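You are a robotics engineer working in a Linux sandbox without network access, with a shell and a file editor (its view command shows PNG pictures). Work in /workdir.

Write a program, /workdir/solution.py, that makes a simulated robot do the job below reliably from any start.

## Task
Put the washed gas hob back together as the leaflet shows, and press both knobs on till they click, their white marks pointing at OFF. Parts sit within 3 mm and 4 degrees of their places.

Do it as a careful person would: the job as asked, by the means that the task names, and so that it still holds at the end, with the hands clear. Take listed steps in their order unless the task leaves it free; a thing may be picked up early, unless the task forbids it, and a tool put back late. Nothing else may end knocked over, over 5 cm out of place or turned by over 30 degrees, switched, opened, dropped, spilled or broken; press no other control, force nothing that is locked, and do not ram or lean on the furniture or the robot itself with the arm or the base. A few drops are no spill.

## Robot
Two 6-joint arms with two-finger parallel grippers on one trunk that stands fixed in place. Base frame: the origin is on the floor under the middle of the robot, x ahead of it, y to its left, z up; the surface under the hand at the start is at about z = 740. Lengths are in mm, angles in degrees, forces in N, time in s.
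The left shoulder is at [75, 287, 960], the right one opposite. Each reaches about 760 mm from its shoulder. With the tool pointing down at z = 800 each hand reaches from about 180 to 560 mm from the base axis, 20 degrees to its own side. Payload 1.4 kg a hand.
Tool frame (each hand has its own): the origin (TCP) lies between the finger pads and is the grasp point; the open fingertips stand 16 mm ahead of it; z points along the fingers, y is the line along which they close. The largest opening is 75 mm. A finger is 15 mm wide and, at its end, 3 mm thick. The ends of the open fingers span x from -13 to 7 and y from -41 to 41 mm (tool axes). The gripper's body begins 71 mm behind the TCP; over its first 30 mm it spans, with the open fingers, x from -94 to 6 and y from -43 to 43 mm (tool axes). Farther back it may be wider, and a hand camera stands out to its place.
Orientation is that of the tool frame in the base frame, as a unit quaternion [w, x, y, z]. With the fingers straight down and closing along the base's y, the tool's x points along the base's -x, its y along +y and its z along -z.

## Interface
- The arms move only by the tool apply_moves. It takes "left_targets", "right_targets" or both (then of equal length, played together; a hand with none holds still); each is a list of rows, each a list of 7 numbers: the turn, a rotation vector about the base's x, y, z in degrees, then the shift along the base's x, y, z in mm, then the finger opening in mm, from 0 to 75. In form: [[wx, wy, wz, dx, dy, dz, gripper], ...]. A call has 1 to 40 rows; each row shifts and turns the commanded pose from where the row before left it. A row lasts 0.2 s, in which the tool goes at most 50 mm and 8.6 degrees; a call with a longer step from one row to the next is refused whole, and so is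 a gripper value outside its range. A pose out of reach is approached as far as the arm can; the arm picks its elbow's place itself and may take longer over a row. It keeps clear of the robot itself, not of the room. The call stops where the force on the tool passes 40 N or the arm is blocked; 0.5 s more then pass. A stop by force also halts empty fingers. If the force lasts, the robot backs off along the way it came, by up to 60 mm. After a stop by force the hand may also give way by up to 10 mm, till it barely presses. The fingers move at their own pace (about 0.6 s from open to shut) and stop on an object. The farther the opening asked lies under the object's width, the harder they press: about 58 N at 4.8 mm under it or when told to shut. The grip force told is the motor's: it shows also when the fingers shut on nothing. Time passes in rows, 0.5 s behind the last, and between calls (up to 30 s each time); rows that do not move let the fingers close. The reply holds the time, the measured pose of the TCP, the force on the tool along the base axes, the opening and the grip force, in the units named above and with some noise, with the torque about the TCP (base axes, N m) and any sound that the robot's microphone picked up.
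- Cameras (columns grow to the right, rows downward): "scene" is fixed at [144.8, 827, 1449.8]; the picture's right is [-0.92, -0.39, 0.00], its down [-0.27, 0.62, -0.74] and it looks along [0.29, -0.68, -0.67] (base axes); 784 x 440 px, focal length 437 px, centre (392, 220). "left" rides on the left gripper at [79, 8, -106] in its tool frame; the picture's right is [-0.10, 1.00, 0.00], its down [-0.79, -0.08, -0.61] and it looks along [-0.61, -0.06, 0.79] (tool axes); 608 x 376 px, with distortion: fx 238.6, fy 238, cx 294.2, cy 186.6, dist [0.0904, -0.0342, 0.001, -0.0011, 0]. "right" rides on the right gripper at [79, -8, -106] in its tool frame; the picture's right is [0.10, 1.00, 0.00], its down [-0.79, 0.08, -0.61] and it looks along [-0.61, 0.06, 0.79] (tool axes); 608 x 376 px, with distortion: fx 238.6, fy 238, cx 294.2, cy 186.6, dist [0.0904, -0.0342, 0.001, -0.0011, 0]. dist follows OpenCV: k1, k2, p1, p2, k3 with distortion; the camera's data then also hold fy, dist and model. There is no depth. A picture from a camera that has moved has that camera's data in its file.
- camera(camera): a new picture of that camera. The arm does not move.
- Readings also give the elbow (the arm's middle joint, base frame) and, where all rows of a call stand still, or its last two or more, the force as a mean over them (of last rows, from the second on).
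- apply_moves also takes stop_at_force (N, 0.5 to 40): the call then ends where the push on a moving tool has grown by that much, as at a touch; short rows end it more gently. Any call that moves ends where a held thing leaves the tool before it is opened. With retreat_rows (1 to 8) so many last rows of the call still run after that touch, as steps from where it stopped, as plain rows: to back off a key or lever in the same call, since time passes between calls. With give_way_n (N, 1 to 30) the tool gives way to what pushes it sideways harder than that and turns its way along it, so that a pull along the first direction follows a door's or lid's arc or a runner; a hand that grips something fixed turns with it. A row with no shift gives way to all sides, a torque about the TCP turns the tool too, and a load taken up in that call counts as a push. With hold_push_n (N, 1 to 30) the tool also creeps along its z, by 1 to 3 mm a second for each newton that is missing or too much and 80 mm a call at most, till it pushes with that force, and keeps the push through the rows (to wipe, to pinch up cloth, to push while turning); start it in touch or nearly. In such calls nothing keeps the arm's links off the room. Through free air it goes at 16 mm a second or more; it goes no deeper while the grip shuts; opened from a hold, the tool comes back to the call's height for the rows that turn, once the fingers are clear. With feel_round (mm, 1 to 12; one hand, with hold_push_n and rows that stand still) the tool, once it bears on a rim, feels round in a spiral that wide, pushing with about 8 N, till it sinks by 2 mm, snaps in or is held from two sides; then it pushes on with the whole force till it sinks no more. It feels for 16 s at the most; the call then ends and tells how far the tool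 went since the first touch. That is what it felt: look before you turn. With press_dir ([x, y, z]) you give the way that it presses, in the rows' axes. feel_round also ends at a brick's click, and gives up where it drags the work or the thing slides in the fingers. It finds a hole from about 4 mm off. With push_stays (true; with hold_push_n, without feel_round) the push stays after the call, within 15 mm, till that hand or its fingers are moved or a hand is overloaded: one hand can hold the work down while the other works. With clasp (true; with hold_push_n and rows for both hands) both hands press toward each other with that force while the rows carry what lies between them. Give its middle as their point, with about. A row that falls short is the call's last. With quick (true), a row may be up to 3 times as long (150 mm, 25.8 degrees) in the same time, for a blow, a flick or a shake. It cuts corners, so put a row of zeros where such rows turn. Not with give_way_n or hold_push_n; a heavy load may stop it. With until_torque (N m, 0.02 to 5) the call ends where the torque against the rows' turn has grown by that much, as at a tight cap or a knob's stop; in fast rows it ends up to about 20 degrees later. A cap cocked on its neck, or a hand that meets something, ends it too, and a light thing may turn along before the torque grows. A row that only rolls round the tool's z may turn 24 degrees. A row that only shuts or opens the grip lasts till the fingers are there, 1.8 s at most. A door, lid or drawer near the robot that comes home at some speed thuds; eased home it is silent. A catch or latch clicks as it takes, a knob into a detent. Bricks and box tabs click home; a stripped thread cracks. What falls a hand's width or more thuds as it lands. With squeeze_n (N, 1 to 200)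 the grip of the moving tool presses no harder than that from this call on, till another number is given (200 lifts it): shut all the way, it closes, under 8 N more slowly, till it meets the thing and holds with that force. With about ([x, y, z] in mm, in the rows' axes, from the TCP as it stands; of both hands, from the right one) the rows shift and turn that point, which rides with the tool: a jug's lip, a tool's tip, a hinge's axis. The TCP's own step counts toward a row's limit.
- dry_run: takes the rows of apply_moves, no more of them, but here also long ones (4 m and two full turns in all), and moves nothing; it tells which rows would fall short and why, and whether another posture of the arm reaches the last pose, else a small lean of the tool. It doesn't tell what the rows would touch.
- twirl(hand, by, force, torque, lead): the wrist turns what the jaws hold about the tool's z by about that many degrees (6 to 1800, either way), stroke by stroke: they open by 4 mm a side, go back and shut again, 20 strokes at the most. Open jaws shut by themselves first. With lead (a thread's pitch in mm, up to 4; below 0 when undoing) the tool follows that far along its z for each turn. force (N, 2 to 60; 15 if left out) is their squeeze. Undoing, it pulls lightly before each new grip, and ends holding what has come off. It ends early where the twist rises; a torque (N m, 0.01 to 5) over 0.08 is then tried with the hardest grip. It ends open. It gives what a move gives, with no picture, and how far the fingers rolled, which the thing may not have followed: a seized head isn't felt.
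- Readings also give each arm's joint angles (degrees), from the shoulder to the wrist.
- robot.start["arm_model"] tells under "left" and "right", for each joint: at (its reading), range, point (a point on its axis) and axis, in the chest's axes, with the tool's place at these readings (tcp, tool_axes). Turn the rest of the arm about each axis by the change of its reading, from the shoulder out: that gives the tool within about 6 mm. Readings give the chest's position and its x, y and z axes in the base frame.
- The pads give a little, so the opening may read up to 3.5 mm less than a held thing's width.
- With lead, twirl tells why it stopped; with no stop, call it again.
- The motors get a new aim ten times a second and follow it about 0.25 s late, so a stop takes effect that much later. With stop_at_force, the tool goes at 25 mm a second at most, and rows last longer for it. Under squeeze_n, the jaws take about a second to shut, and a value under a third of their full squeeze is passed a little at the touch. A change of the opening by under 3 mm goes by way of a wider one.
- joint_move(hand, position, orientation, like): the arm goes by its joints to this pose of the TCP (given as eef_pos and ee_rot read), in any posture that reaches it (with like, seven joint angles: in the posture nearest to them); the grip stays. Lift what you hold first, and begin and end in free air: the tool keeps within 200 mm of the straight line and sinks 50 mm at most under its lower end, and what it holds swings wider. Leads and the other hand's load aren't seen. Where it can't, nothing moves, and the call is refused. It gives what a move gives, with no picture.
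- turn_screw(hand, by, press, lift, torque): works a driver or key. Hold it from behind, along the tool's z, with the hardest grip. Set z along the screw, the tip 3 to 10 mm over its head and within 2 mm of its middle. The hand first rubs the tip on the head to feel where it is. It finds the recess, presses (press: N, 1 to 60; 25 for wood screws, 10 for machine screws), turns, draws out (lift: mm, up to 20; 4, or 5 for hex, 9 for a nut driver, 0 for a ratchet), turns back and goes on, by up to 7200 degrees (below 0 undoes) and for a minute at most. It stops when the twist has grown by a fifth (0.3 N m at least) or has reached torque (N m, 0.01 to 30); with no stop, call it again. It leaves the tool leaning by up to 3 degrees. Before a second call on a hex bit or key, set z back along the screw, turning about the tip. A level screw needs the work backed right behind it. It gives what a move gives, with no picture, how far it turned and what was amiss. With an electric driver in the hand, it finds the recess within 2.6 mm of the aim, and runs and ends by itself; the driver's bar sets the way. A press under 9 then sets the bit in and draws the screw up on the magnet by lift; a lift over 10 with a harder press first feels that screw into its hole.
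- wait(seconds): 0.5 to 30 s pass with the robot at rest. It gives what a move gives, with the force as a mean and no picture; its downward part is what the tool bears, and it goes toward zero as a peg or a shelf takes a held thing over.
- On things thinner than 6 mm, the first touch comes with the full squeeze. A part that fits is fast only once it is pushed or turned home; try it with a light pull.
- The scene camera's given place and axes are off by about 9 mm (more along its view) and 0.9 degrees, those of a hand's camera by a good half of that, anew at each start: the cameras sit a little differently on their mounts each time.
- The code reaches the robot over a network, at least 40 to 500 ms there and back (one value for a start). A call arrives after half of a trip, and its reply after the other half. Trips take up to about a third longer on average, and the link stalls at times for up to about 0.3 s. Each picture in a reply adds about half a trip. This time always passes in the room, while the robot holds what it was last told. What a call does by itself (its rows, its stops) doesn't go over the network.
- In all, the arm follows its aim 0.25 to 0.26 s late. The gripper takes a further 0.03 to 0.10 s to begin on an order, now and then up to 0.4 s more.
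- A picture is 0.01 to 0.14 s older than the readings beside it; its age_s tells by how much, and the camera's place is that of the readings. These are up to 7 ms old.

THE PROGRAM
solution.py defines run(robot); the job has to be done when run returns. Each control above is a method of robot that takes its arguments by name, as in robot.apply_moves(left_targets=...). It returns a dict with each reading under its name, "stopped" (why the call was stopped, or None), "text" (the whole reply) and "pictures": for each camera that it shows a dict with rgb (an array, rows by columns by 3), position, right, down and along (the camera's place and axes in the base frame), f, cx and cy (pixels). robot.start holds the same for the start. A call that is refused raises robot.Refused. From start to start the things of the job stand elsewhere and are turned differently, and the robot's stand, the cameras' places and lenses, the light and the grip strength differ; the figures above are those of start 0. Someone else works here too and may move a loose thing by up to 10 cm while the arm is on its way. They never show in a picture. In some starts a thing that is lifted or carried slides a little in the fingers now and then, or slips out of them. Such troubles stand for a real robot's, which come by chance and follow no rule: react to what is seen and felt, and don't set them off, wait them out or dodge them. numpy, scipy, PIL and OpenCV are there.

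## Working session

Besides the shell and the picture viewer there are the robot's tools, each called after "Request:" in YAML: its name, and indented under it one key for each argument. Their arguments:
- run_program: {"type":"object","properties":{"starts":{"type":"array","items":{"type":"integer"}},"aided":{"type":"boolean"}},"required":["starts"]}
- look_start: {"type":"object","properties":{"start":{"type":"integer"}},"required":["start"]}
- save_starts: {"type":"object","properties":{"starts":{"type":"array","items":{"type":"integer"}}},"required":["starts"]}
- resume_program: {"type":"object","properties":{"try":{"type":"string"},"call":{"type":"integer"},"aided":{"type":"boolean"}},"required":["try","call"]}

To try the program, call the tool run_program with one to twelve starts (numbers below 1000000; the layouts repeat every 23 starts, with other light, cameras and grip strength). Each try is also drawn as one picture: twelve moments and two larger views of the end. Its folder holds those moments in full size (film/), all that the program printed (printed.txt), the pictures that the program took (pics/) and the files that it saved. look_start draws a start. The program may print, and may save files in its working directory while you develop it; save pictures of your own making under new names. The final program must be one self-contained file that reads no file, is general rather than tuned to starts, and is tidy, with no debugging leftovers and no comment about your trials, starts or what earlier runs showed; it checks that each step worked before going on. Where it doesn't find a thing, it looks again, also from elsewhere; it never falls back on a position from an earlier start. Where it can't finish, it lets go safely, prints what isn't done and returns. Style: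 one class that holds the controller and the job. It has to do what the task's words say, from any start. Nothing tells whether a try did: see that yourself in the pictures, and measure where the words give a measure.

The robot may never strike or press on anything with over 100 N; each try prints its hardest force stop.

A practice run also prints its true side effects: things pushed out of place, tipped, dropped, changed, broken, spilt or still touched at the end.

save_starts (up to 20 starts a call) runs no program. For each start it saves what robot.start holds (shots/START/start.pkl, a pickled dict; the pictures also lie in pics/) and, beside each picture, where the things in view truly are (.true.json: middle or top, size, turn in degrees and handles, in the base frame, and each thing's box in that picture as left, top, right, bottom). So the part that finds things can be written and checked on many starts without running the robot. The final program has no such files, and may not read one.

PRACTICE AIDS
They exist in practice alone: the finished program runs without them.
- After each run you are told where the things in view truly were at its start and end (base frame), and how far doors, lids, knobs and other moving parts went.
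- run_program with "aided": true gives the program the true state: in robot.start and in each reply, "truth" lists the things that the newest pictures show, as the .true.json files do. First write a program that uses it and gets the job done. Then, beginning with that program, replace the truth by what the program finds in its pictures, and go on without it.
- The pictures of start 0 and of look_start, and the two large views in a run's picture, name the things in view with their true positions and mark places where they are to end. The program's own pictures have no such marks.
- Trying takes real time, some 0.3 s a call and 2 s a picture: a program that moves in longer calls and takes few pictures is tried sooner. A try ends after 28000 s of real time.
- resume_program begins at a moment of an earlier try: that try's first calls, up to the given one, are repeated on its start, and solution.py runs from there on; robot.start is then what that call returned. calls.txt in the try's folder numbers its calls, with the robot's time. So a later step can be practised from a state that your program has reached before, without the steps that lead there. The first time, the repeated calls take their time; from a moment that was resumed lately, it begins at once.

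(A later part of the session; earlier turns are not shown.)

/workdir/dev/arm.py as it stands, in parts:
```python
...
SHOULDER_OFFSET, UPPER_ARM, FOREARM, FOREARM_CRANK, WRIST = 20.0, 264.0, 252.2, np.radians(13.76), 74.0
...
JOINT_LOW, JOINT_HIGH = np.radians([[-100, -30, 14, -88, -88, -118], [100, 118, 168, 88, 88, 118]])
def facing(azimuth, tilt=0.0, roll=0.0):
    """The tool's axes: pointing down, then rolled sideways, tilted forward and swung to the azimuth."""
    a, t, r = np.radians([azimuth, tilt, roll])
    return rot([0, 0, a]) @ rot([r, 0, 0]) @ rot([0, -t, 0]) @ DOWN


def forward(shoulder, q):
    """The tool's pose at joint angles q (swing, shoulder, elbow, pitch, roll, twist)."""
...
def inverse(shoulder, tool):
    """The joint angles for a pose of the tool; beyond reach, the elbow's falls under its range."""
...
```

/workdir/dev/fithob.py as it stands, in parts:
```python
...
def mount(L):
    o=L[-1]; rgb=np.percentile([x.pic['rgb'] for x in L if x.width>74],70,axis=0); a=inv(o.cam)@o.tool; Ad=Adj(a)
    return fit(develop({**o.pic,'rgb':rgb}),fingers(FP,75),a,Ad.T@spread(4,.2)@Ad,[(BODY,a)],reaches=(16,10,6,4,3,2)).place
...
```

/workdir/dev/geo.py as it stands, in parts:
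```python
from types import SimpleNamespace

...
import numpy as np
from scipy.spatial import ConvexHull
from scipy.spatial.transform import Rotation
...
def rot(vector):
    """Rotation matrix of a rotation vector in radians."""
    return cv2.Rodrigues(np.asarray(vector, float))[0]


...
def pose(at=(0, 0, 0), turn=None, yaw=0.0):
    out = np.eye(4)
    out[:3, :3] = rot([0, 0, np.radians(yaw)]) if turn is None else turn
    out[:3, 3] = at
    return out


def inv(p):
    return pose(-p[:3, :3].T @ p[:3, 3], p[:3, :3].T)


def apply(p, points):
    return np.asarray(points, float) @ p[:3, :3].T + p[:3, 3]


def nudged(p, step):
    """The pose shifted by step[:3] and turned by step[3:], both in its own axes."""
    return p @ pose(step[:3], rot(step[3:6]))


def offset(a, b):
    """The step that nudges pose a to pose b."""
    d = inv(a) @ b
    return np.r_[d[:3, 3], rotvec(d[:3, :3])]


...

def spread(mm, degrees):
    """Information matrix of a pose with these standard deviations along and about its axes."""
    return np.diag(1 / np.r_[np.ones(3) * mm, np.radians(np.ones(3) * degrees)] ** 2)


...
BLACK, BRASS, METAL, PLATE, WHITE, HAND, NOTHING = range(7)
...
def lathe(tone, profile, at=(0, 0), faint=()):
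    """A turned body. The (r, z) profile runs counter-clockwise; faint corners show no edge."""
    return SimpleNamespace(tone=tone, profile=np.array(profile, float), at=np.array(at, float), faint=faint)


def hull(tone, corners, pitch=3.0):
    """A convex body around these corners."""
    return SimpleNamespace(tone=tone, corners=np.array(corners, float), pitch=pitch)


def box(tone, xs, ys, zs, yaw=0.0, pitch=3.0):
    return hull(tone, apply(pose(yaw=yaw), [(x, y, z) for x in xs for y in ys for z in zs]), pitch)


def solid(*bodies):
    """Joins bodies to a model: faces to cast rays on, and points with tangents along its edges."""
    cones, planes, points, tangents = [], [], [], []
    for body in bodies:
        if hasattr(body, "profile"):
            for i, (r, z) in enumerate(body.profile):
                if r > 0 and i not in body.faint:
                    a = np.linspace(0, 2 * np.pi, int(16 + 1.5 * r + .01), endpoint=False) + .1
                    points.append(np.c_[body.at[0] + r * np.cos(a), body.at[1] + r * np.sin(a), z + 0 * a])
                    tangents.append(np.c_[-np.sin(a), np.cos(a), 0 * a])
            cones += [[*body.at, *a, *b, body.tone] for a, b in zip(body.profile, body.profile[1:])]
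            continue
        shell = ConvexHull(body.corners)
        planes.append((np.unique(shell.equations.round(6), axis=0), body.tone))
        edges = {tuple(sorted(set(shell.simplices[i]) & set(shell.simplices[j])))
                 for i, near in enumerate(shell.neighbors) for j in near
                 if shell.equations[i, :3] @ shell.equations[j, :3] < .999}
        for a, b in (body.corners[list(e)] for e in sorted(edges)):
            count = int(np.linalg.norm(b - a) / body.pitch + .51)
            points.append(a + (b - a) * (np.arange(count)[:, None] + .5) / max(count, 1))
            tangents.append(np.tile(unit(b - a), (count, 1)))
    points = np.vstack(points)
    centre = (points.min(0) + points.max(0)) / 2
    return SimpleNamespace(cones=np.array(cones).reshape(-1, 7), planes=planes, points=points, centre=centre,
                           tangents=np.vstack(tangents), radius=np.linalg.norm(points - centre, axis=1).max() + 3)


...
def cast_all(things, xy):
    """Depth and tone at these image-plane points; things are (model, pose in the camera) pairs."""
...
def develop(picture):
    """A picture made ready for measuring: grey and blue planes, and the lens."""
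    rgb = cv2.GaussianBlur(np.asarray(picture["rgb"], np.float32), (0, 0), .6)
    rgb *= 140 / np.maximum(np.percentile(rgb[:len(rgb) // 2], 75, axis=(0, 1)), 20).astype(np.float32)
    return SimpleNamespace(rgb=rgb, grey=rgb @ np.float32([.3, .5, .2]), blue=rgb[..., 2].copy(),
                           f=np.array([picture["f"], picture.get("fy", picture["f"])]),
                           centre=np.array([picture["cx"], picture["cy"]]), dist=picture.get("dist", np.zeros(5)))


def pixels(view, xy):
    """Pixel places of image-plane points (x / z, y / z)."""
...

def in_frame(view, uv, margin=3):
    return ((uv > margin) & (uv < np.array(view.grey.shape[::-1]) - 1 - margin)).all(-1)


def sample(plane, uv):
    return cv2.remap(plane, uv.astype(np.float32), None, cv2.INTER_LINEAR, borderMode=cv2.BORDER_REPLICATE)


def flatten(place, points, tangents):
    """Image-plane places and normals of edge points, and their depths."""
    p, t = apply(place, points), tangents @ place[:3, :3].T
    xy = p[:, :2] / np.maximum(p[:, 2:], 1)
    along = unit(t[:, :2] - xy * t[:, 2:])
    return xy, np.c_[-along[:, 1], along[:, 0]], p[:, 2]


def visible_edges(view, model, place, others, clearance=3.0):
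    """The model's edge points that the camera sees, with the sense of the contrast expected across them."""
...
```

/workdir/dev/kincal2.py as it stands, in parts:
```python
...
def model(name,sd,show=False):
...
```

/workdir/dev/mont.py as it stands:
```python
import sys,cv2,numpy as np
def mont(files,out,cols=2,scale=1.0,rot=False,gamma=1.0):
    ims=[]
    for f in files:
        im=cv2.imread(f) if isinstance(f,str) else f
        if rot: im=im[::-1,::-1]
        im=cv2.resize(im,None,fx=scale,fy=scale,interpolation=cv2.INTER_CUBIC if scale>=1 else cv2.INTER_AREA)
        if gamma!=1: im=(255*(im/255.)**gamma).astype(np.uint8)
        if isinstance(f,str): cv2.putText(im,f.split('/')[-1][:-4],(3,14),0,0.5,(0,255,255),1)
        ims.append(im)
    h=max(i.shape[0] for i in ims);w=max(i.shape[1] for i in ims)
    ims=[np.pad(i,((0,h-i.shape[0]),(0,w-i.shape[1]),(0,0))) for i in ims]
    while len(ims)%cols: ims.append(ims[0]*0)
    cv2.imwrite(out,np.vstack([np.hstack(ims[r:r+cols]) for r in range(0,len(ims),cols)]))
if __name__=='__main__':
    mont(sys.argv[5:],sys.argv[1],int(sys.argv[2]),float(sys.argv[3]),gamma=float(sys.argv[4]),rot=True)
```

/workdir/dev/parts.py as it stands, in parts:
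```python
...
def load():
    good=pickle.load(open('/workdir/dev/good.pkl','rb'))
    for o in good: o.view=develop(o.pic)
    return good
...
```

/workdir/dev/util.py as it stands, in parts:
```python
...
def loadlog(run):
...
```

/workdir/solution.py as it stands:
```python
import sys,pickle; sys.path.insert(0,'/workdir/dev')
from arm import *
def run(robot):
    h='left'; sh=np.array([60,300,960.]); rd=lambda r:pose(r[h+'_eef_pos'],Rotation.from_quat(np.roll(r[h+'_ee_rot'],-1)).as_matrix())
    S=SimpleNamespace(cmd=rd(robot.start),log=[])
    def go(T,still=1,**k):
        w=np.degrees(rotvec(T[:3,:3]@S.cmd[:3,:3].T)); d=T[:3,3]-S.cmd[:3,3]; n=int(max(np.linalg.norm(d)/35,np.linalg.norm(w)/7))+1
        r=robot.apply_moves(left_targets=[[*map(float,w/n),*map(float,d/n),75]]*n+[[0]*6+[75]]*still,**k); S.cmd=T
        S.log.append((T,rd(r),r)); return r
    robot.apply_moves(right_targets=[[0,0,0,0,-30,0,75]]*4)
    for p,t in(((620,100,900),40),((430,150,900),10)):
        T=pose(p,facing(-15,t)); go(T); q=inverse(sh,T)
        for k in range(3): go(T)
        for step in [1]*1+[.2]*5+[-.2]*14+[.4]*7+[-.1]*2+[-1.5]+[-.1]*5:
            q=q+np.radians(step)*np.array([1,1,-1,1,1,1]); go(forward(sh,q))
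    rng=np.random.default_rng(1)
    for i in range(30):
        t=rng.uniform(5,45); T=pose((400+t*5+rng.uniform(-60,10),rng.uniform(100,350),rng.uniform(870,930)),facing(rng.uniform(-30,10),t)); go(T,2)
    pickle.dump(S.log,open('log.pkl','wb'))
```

View /tmp/a.png

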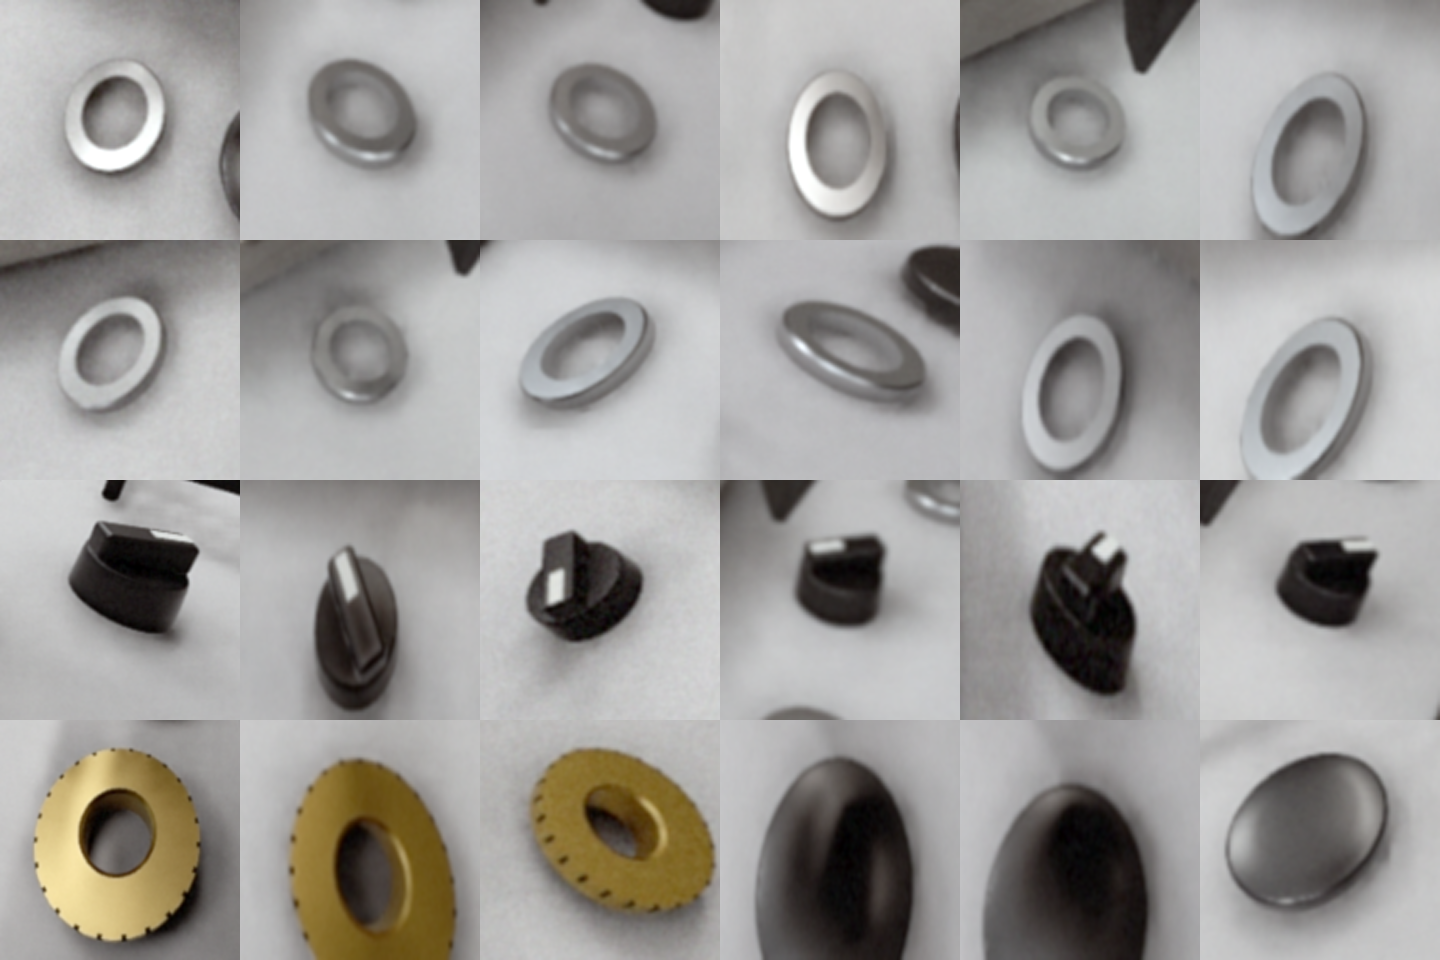

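View /tmp/b.png

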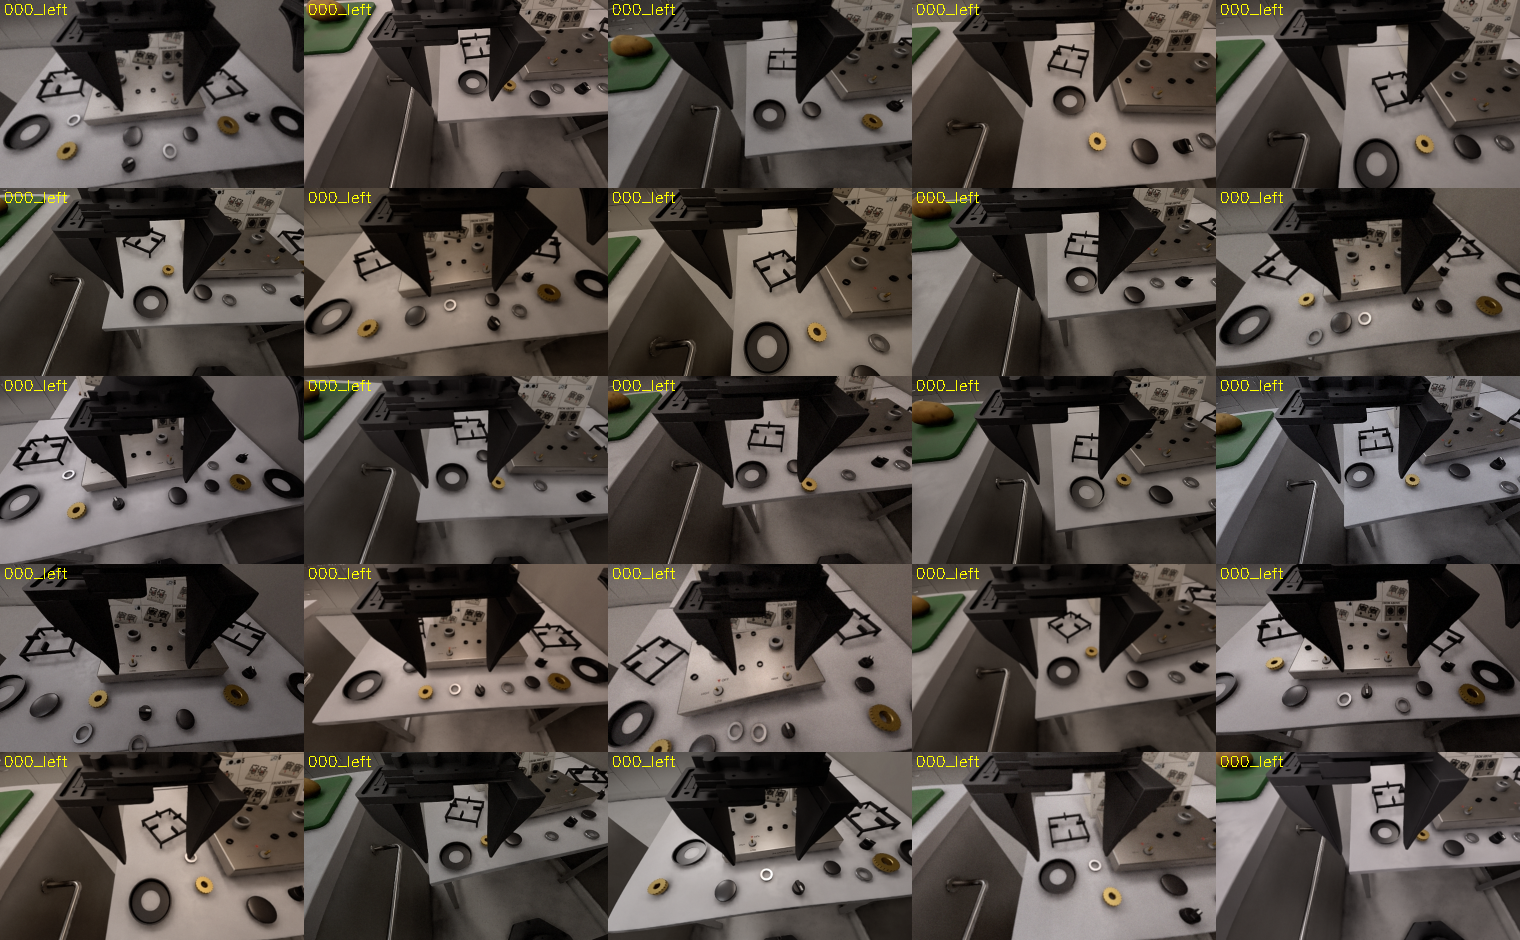

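```bash
cd /workdir; cat > /tmp/v.py <<'E'
import sys,pickle,json,glob; sys.path.insert(0,'/workdir/dev')
from arm import *
from util import *
np.set_printoptions(precision=2,suppress=True,linewidth=160)
A=loadlog('006_start11')
for o in A[3:8:2]+A[-30:-24:3]:
    sh=np.array([60,300 if o.hand=='left' else -300,960.]); print(o.hand,np.degrees(o.q),np.degrees(inverse(sh,o.tool)))
print({k:v for k,v in A[3].pic.items() if k!='rgb'})
print(json.load(open('shots/12/pics/000_scene.true.json')).__repr__()[:700])
rows=[]
for s in range(23):
    T={}
    for f in glob.glob(f'shots/{s}/pics/*.true.json'):
        d=json.load(open(f)); d=d if isinstance(d,list) else d.get('things',d)
        for t in d: T[(t['name'],tuple(t['centre']))]=t
    h=[t for t in T.values() if t['name']=='gas hob'][0]; H=pose((*h['centre'][:2],0),yaw=h['yaw'] if h['yaw']<0 else h['yaw']-180)
    P=np.array([t['centre'] for t in T.values() if t['name'] in('drip ring','pan support','hob knob','knob bezel') or 'burner' in t['name']],float); L=apply(inv(H),P)
    r=np.hypot(P[:,0],P[:,1])
    print(s,h['centre'],h['yaw'],len(P),'nearest',P[r.argmin(),:2],'local x',L[:,0].min().round(),L[:,0].max().round(),'y',L[:,1].min().round(),L[:,1].max().round())
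E
python /tmp/v.py
```

```text
right [ 42.3  29.8  67.1  69.   75.1 -46. ] [42.28 29.77 66.99 69.13 14.94 46.02]
left [ 23.   59.9  35.6  52.5  65.1 -34. ] [-22.98  59.89  35.58  52.64 -24.84 -34.02]
left [ 25.1  53.5  54.6  34.8  80.1 -12.9] [-25.07  53.46  54.52  34.96  -9.91 -12.89]
right [ 27.3  47.6  57.8  60.5  82.2 -29.2] [27.24 47.52 57.79 60.54  7.86 29.1 ]
right [23.2 24.4 93.1 43.3 88.7 -3.3] [23.27 24.31 93.1  43.44  1.2   3.28]
{'position': array([ 378. , -112.7, 1048.7]), 'right': array([-0.99, -0.09, -0.04]), 'down': array([-0.08,  0.52,  0.85]), 'along': array([-0.06,  0.85, -0.53]), 'f': 238.6, 'cx': 294.2, 'cy': 186.6, 'fy': 238.0, 'dist': array([ 0.09, -0.03,  0.  , -0.  ,  0.  ]), 'model': 'radial', 'age_s': 0.11}
{'time_s': 0.0, 'things': [{'name': 'gas hob', 'centre': [658.0, -8.0, 776.0], 'size': [380.0, 245.0, 73.0], 'yaw': 90.0, 'tilt': 0, 'foot_top_z': [740.0, 813.0], 'box': [281, 129, 398, 246]}, {'name': 'drip ring', 'centre': [455.0, 468.0, 748.0], 'size': [112.0, 112.0, 16.0], 'yaw': 40.0, 'tilt': 0, 'foot_top_z': [740.0, 756.0], 'box': [334, 331, 381, 380]}, {'name': 'large burner crown', 'centre': [414.0, -211.0, 749.0], 'size': [58.0, 58.0, 19.0], 'yaw': -79.0, 'tilt': 0, 'foot_top_z': [740.0, 759.0], 'box': [426, 148, 444, 164]}, {'name': 'large burner cap', 'centre': [467.0, 313.0, 748.0], 'size': [59.0, 59.0, 16.0], 'yaw': -78.0, 'tilt': 0, 'foot_top_z': [740.0, 757.0], 'box': [361, 28
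0 [491.0, 98.0, 776.0] -89.0 12 nearest [266.  42.] local x -359.0 450.0 y -245.0 74.0
1 [615.0, -40.0, 776.0] -90.0 12 nearest [415. 124.] local x -372.0 384.0 y -210.0 140.0
2 [580.0, -61.0, 776.0] -89.0 12 nearest [368.  85.] local x -441.0 388.0 y -249.0 123.0
3 [492.0, 12.0, 776.0] -95.0 12 nearest [291.  15.] local x -350.0 415.0 y -232.0 110.0
4 [487.0, -27.0, 776.0] -88.0 12 nearest [298. -35.] local x -405.0 376.0 y -229.0 39.0
5 [593.0, 79.0, 776.0] -90.0 12 nearest [371. -45.] local x -362.0 415.0 y -222.0 92.0
6 [548.0, 27.0, 776.0] -87.0 12 nearest [303. -57.] local x -387.0 427.0 y -249.0 77.0
7 [451.0, -33.0, 776.0] -92.0 12 nearest [201.  48.] local x -400.0 441.0 y -253.0 148.0
8 [621.0, -15.0, 776.0] -90.0 12 nearest [ 417. -103.] local x -353.0 418.0 y -219.0 55.0
9 [526.0, -19.0, 776.0] -87.0 12 nearest [332.  48.] local x -394.0 439.0 y -215.0 72.0
10 [540.0, 14.0, 776.0] -88.0 12 nearest [346. -80.] local x -379.0 434.0 y -226.0 113.0
11 [572.0, 15.0, 776.0] -91.0 12 nearest [363.  -9.] local x -392.0 436.0 y -209.0 113.0
12 [658.0, -8.0, 776.0] 90.0 12 nearest [427. -25.] local x -476.0 345.0 y -272.0 -22.0
13 [586.0, -69.0, 776.0] -87.0 12 nearest [322. -50.] local x -382.0 448.0 y -263.0 95.0
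14 [597.0, 34.0, 776.0] -88.0 12 nearest [336.  24.] local x -420.0 388.0 y -261.0 60.0
15 [545.0, 49.0, 776.0] -89.0 12 nearest [265. 127.] local x -437.0 415.0 y -279.0 62.0
16 [588.0, -21.0, 776.0] -90.0 12 nearest [362. -23.] local x -381.0 393.0 y -226.0 131.0
17 [418.0, 102.0, 776.0] -84.0 12 nearest [219.  18.] local x -331.0 426.0 y -243.0 94.0
18 [573.0, 0.0, 776.0] -84.0 12 nearest [363. -85.] local x -431.0 399.0 y -230.0 151.0
19 [508.0, 70.0, 776.0] -90.0 12 nearest [294. -51.] local x -389.0 422.0 y -214.0 118.0
20 [480.0, -3.0, 776.0] -88.0 12 nearest [295.  29.] local x -412.0 418.0 y -207.0 143.0
21 [658.0, 2.0, 776.0] -89.0 12 nearest [402. -58.] local x -416.0 367.0 y -257.0 54.0
22 [536.0, -19.0, 776.0] -88.0 12 nearest [304. -45.] local x -372.0 403.0 y -233.0 165.0
```

```bash
cd /workdir; python - <<'E'
s=open('dev/geo.py').read()
s=s.replace('''    """A turned body. The (r, z) profile runs counter-clockwise; faint corners show no edge."""''','''    """A turned body of one tone, or one a stretch. The (r, z) profile runs counter-clockwise; faint corners show no edge."""''')
s=s.replace('''            cones += [[*body.at, *a, *b, body.tone] for a, b in zip(body.profile, body.profile[1:])]
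''','''            tones = np.broadcast_to(body.tone, len(body.profile) - 1)
            cones += [[*body.at, *a, *b, tone] for a, b, tone in zip(body.profile, body.profile[1:], tones)]
''')
s=s.replace('''def nudged(p, step):''','''def lifted(p, height):
    return pose((0, 0, height)) @ p


def nudged(p, step):''')
s=s.replace('''def spread(mm, degrees):''','''def jacobian(place_of, x):
    """How the pose place_of(x) is nudged by each element of x."""
    place = place_of(x)
    return np.array([offset(place, place_of(x + step)) for step in np.eye(len(x)) * 1e-5]).T * 1e5


def spread(mm, degrees):''')
s=s.replace('''    return SimpleNamespace(rgb=rgb, grey=rgb @ np.float32([.3, .5, .2]), blue=rgb[..., 2].copy(),
                           f=np.array([picture["f"], picture.get("fy", picture["f"])]),
                           centre=np.array([picture["cx"], picture["cy"]]), dist=picture.get("dist", np.zeros(5)))
''','''    return SimpleNamespace(rgb=rgb, grey=rgb @ np.float32([.3, .5, .2]), blue=rgb[..., 2].copy(),
                           f=np.array([picture["f"], picture.get("fy", picture["f"])]),
                           centre=np.array([picture["cx"], picture["cy"]]), dist=picture.get("dist", np.zeros(5)))
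''')
s=s.replace('''def in_frame(view''','''def unbend(view, uv):
    """Image-plane points of pixel places."""
    xy = (uv - view.centre) / view.f
    for _ in range(8):
        xy = xy + .9 * (uv - pixels(view, xy)) / view.f
    return xy


def in_frame(view''')
s+='''

def slopes(view, others):
    """The picture's brightness slopes, cut to a length under 1, and zero where these known things are in sight."""
    smooth = cv2.GaussianBlur(.5 * view.grey + .5 * view.blue, (0, 0), 1.0)
    slope = np.dstack([cv2.Sobel(smooth, cv2.CV_32F, 1, 0), cv2.Sobel(smooth, cv2.CV_32F, 0, 1)]) / 8
    slope /= np.sqrt((slope ** 2).sum(2, keepdims=True) + 2.0 ** 2)
    return cv2.copyMakeBorder((slope * uncovered(view, others)[..., None])[1:-1, 1:-1], 1, 1, 1, 1, cv2.BORDER_CONSTANT)


def uncovered(view, things):
    """A mask of the pixels in which none of these things is in sight."""
    rows, columns = view.grey.shape
    uv = np.stack(np.meshgrid(np.arange(1.5, columns, 4), np.arange(1.5, rows, 4)), -1)
    free = np.isinf(cast_all(things, unbend(view, uv.reshape(-1, 2)))[0]).reshape(uv.shape[:2])
    return cv2.erode(cv2.resize(np.uint8(free), (columns, rows), interpolation=cv2.INTER_NEAREST), np.ones((5, 5)))


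def scan(view, slope, model, place, span):
    """Slides the model over the plane it stands on. Gives how well it matches at best (up to 1), and that pose."""
    edges = visible_edges(view, model, place, ())
    if len(edges.points) < 16:
        return 0.0, place
    some = np.linspace(0, len(edges.points) - 1, 56).astype(int)
    normals, sense = flatten(place, edges.points[some], edges.tangents[some])[1], edges.sense[some]
    steps = np.arange(-span, span, np.linalg.norm(place[:3, 3]) / 110)
    shifts = np.stack(np.meshgrid(steps, steps), -1).reshape(-1, 2)
    p = np.float32(apply(place, edges.points[some]) + (shifts @ place[:3, :2].T)[:, None])
    found = sample(slope, pixels(view, p[..., :2] / np.maximum(p[..., 2:], 1)))
    across = found[..., 0] * normals[:, 0] + found[..., 1] * normals[:, 1]
    along = found[..., 1] * normals[:, 0] - found[..., 0] * normals[:, 1]
    score = (across * np.where(sense == 0, across, np.abs(across) * sense) - along ** 2).mean(1)
    return score.max(), place @ pose((*shifts[score.argmax()], 0))


def dark_spots(view, others):
    """Image-plane places of the most marked small dark spots."""
    light = np.log(view.grey + 10)
    depth = np.max([cv2.morphologyEx(cv2.GaussianBlur(light, (0, 0), size / 6), cv2.MORPH_BLACKHAT, np.ones((size, size)))
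                    for size in (13, 25)], axis=0)
    depth = cv2.GaussianBlur(depth, (0, 0), 3) * uncovered(view, others)
    rows, columns = np.nonzero((depth == cv2.dilate(depth, np.ones((13, 13)))) & (depth > .15))
    return unbend(view, np.c_[columns, rows][np.argsort(-depth[rows, columns])[:60]])
'''
open('dev/geo.py','w').write(s)
E
cat > dev/models.py <<'E'
from geo import *
# ---------------------------------------------------------------- the hob and its parts

TABLE, PLATE_HEIGHT = 740.0, 51.0
HOB_HALF = np.array([190.0, 122.5])

# The hob's frame: the origin in the middle of its plate, x to the right and y to the back, as in the leaflet.
BURNERS = [(-93.0, 36.0), (93.0, 36.0)]
SPINDLES = [(-93.0, -86.0), (93.0, -86.0)]
SOCKETS = np.array([(x + 66 * i, y + 66 * j) for x, y in BURNERS for i, j in ((1, 1), (-1, 1), (-1, -1), (1, -1))])
HOB = solid(box(PLATE, (-187, 187), (-120, 120), (-39, 0), pitch=9),
            *[lathe(METAL, [(24, 0), (24, 17.5), (22.5, 19), (bore + 1, 19), (bore, 18), (bore, 0)], at, (2, 3, 5))
              for at, bore in zip(BURNERS, (16.2, 11.55))],
            *[lathe(BLACK, [(9.3, 0), (9.3, 6.4), (5.1, 6.4), (5.1, 0)], at) for at in SOCKETS],
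            *[lathe([METAL, METAL, BRASS, BRASS], [(12.4, 0), (11, 7), (3, 7), (3, 21.7), (0, 21.7)], at)
              for at in SPINDLES])

RING = solid(lathe([BLACK, BLACK, METAL, BLACK, METAL, METAL],
                   [(24.8, 0), (56, 0), (56, 16), (53, 16), (53, 2), (24.8, 2), (24.8, 0)], faint=(0, 6)))
BEZEL = solid(lathe(METAL, [(13, 0), (20, 0), (19.3, 9), (13, 9), (13, 0)], faint=(0,)))
KNOB = solid(lathe(BLACK, [(0, 0), (16.7, 0), (15.7, 17), (0, 17)]),
             box(BLACK, (-4.7, 4.7), (-14.6, 14.6), (17, 29.5), pitch=1.5),
             box(WHITE, (-2.3, 2.3), (1.8, 13.5), (29.3, 29.8), pitch=1.2))
SUPPORT = solid(*[body for yaw in range(0, 360, 90) for body in (
    box(BLACK, (-69.6, 69.6), (62.3, 69.6), (25.4, 33.6), yaw, pitch=4),
    box(BLACK, (-3, 3), (34.6, 69.3), (35.3, 49.5), yaw),
    lathe(BLACK, [(0, 0), (2.5, 0), (3.9, 2), (3.9, 25.4)], apply(pose(yaw=yaw), (66, 66, 0))[:2], faint=(3,)))])


def crown(radius, spigot, bore):
    return solid(lathe(BRASS, [(bore, 0), (spigot, 0), (spigot, 9), (radius, 9), (radius, 17.5), (bore, 19), (bore, 0)],
                       faint=(0, 2)))


def cap(radius, spigot):
    return solid(lathe(BLACK, [(0, 0), (spigot, 0), (spigot, 7.5), (radius, 7.5), (radius, 14.5), (.6 * radius, 15.8),
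                               (0, 16.5)], faint=(2, 5)))


def kind(name, model, seats, level, engage, width, tip, grips=((0, 0),), period=0):
    """One kind of part.

    seats, level: where its underside belongs, in the hob's frame.
    engage: how far above that it first meets its seat.
    width, tip, grips: its width between the fingers, how high the fingertips stand over its underside,
        and the spots where it can be gripped (ahead and to the left of its middle, as the hand faces).
    period: the turn after which it looks the same; 0 for a round part.
    """
    return SimpleNamespace(name=name, model=model, seats=[pose((*at, level)) for at in seats], engage=engage,
                           width=width, tip=tip, grips=grips, period=period, height=model.points[:, 2].max(),
                           radius=np.hypot(*model.points[:, :2].T).max(), brass="crown" in name,
                           opening=min(width + 22, 75))


KINDS = [
    kind("drip ring", RING, BURNERS, 0, 19, 3, 4.5, grips=((0, 54.5), (0, -54.5))),
    kind("large burner crown", crown(29, 15.5, 13), BURNERS[:1], 10, 9, 58, 4),
    kind("small burner crown", crown(22, 11, 9), BURNERS[1:], 10, 9, 44, 4),
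    kind("large burner cap", cap(29.5, 12), BURNERS[:1], 21.5, 7.5, 59, 6.5),
    kind("small burner cap", cap(22.5, 8), BURNERS[1:], 21.5, 7.5, 45, 6.5),
    kind("pan support", SUPPORT, BURNERS, 0, 6.5, 6, 32, grips=((-47, 0),), period=90),
    kind("knob bezel", BEZEL, SPINDLES, 0, 7, 40, 1.5),
    kind("hob knob", KNOB, SPINDLES, 9, 13, 33, 5, period=360),
]


def hob_guesses(view, camera, others):
    """Poses of the hob in the camera that would explain eight dark spots as its sockets."""
    spots = dark_spots(view, others)
    rays = np.c_[spots, np.ones(len(spots))] @ camera[:3, :3].T
    flat = (rays[:, 0] + 1j * rays[:, 1]) * (camera[2, 3] - TABLE - PLATE_HEIGHT) / np.maximum(-rays[:, 2], .05)
    sockets, matches = SOCKETS @ [1, 1j], {}
    for i, j in np.argwhere(np.abs(np.abs(flat[:, None] - flat) - 135) < 35):
        for k in range(4):
            laid = flat[i] + (sockets - sockets[k]) * (flat[j] - flat[i]) / (sockets[(k + 1) % 4] - sockets[k])
            gaps = np.abs(laid[:, None] - flat)
            nearest = tuple(np.where(gaps.min(1) < 20, gaps.argmin(1), -1))
            matches[nearest] = max(np.maximum(1 - (gaps.min(1) / 25) ** 2, 0).sum(), matches.get(nearest, 0))
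    guesses = []
    for nearest in map(np.array, sorted(matches, key=matches.get, reverse=True)[:4]):
        if (nearest >= 0).sum() >= 5:
            points = np.c_[SOCKETS, np.full(8, 4.0)][nearest >= 0]
            _, turn, at = cv2.solvePnP(points, spots[nearest[nearest >= 0]], np.eye(3), None, flags=cv2.SOLVEPNP_SQPNP)
            guess = pose(at.ravel(), rot(turn.ravel()))
            guesses += [guess, guess @ pose((0, 2 * BURNERS[0][1], 0), yaw=180)]
    return guesses


def colour_fits(view, kind, place, others):
    """Whether the picture shows this kind's colour where the part would be."""
    steps = np.linspace(-1.5, 1.5, 21) * kind.radius
    p = apply(place, [(x, y, kind.height / 2) for x in steps for y in steps])
    xy = p[:, :2] / np.maximum(p[:, 2:], 1)
    xy = xy[in_frame(view, pixels(view, xy))]
    own, other = cast_all([(kind.model, place)], xy)[0], cast_all(others, xy)[0]
    if (own < other).sum() < 5 or np.isinf(own).sum() < 5:
        return False
    rgb = sample(view.rgb, pixels(view, xy)[None])[0]
    red, green, blue = np.median(rgb[own < other], axis=0) / np.percentile(rgb[np.isinf(own)], 70, axis=0)
    if kind.model is BEZEL and green < .4 or kind.model is KNOB and green > .55:
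        return False
    return kind.brass == (red - blue > .16 * (red + blue) + .03)
E
cat >> dev/arm.py <<'E'


# An arm's calibration: what lies between its readings and the truth, with the values and spreads expected.
OFFSETS, SAG, PLAY, BASE, MOUNT, LOCAL, LENGTH = (*[slice(6 * i, 6 * i + 6) for i in range(6)], 36)
EXPECTED = np.r_[np.zeros(12), np.radians([-.15, 0, 0, 0, -.07, 0]), np.zeros(18), -2.0]
DOUBT = np.r_[np.radians([1, 1, 1, 3, 3, 3]), np.radians([0, .3, .3, .5, .3, 0]), np.radians([.08, .03, .03, .08, .08, .1]),
              30, 30, 10, np.radians([1, 1, 6]), 3.5, 3.5, 3.5, np.radians([.5, .5, .5]),
              .5, .5, .5, np.radians([.12, .12, .12]), 3.0]
FRICTION_LAG = np.radians([.24, .6, .33, .4, .38, .33])      # by how much a moving joint trails its aim
PLAY_WIDTH = np.radians(.15)


def droop(q, play, x):
    """By how much the true joint angles lie above their readings."""
    upper, fore, hand = np.sin([q[1], q[1] + q[2] - FOREARM_CRANK, q[1] + q[2] + q[3]])
    levers = np.array([0, upper + fore + .4 * hand, fore + .4 * hand, hand, np.sin(q[4]), 0])
    return x[OFFSETS] + x[SAG] * levers + x[PLAY] * play


def true_tool(arm, q, x):
    """The tool's true pose at the joint readings q, by the calibration x."""
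    tool = forward(0, q + droop(q, arm.play, x)) @ pose((0, 0, x[LENGTH]))
    return nudged(pose(arm.shoulder), x[BASE]) @ nudged(tool, x[LOCAL])


def joints_for(arm, tool):
    """The joint readings at which the tool truly has this pose."""
    x = arm.calibration
    tool = inv(nudged(pose(arm.shoulder), x[BASE])) @ tool @ inv(nudged(pose((0, 0, x[LENGTH])), x[LOCAL]))
    q = inverse(0, tool)
    return q - droop(q - x[OFFSETS], arm.play, x)


def room_in_joints(q):
    """Degrees from the nearest joint limit."""
    return np.degrees(np.minimum(q - JOINT_LOW, JOINT_HIGH - q).min(-1))


FINGERTIP, PAD = 16.4, np.array([-1.0, 0.0, 10.0])
HAND_BODY = solid(box(HAND, (-94, 7), (-66, 66), (-102, -57), pitch=80))


@lru_cache(maxsize=200)
def fingers(opening):
    tip = [(6, 0, 16.4), (6, 2.6, 16.4), (-6.1, 0, 15.4), (6, 7.4, -10.8), (6, 0, -10.8), (-20, 1, -2)]
    root = [(-6.1, 0, 15.4), (6, 7.4, -10.8), (6, 0, -10.8), (6, 22.4, -46.4), (6, 24.2, -59), (6, 3, -59),
            (-48.5, 1.5, -23), (-66, 3, -38), (-66, 3, -59)]
    return solid(*[hull(HAND, [(x, side * (y + opening / 2), z) for x, y, z in corners])
                   for side in (1, -1) for corners in (tip, root)])


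def hand_balls(arm, opening):
    """Balls (x, y, z, radius) that stand for the hand; the first twelve make the ends of the fingers."""
    finger = [(5, 1.5, 15, 1.5), (-6, 1.5, 15, 1.5), (4, 3, 3, 2.5), (-17, 2, 6, 2), (2, 4, -10, 4), (-27, 2, -3, 2),
              (0, 8, -24, 7), (-3, 12, -42, 10), (-38, 3, -13, 3), (-48, 3, -23, 3), (-64, 4, -40, 4)]
    body = [(x, y, z, 12) for x in (-84, -44, -4) for y in (-54, -18, 18, 54) for z in (-70, -95)]
    return np.array([(x, side * (y + opening / 2), z, r) for x, y, z, r in finger for side in (1, -1)] + body
                    + [(*arm.mount[:3, 3], 24), (40, 0, -110, 16), (-44, 0, -130, 42), (-44, 0, -175, 42)])


def grasp_pose(kind, at, azimuth, tilt, grip):
    """The tool's pose for gripping a part whose underside is at this point."""
    axes, t = facing(azimuth, tilt), np.radians(tilt)
    tcp = apply(pose(at, yaw=azimuth), (*grip, 0)) - axes @ PAD
    return pose((*tcp[:2], at[2] + kind.tip + FINGERTIP * np.cos(t) + 6 * abs(np.sin(t))), axes)
E
sed -i 's/^from types import SimpleNamespace/from functools import lru_cache\nfrom types import SimpleNamespace/; s/^from scipy.spatial import ConvexHull/from scipy.spatial import ConvexHull, cKDTree/' dev/geo.py
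```

```text
(no output)
```

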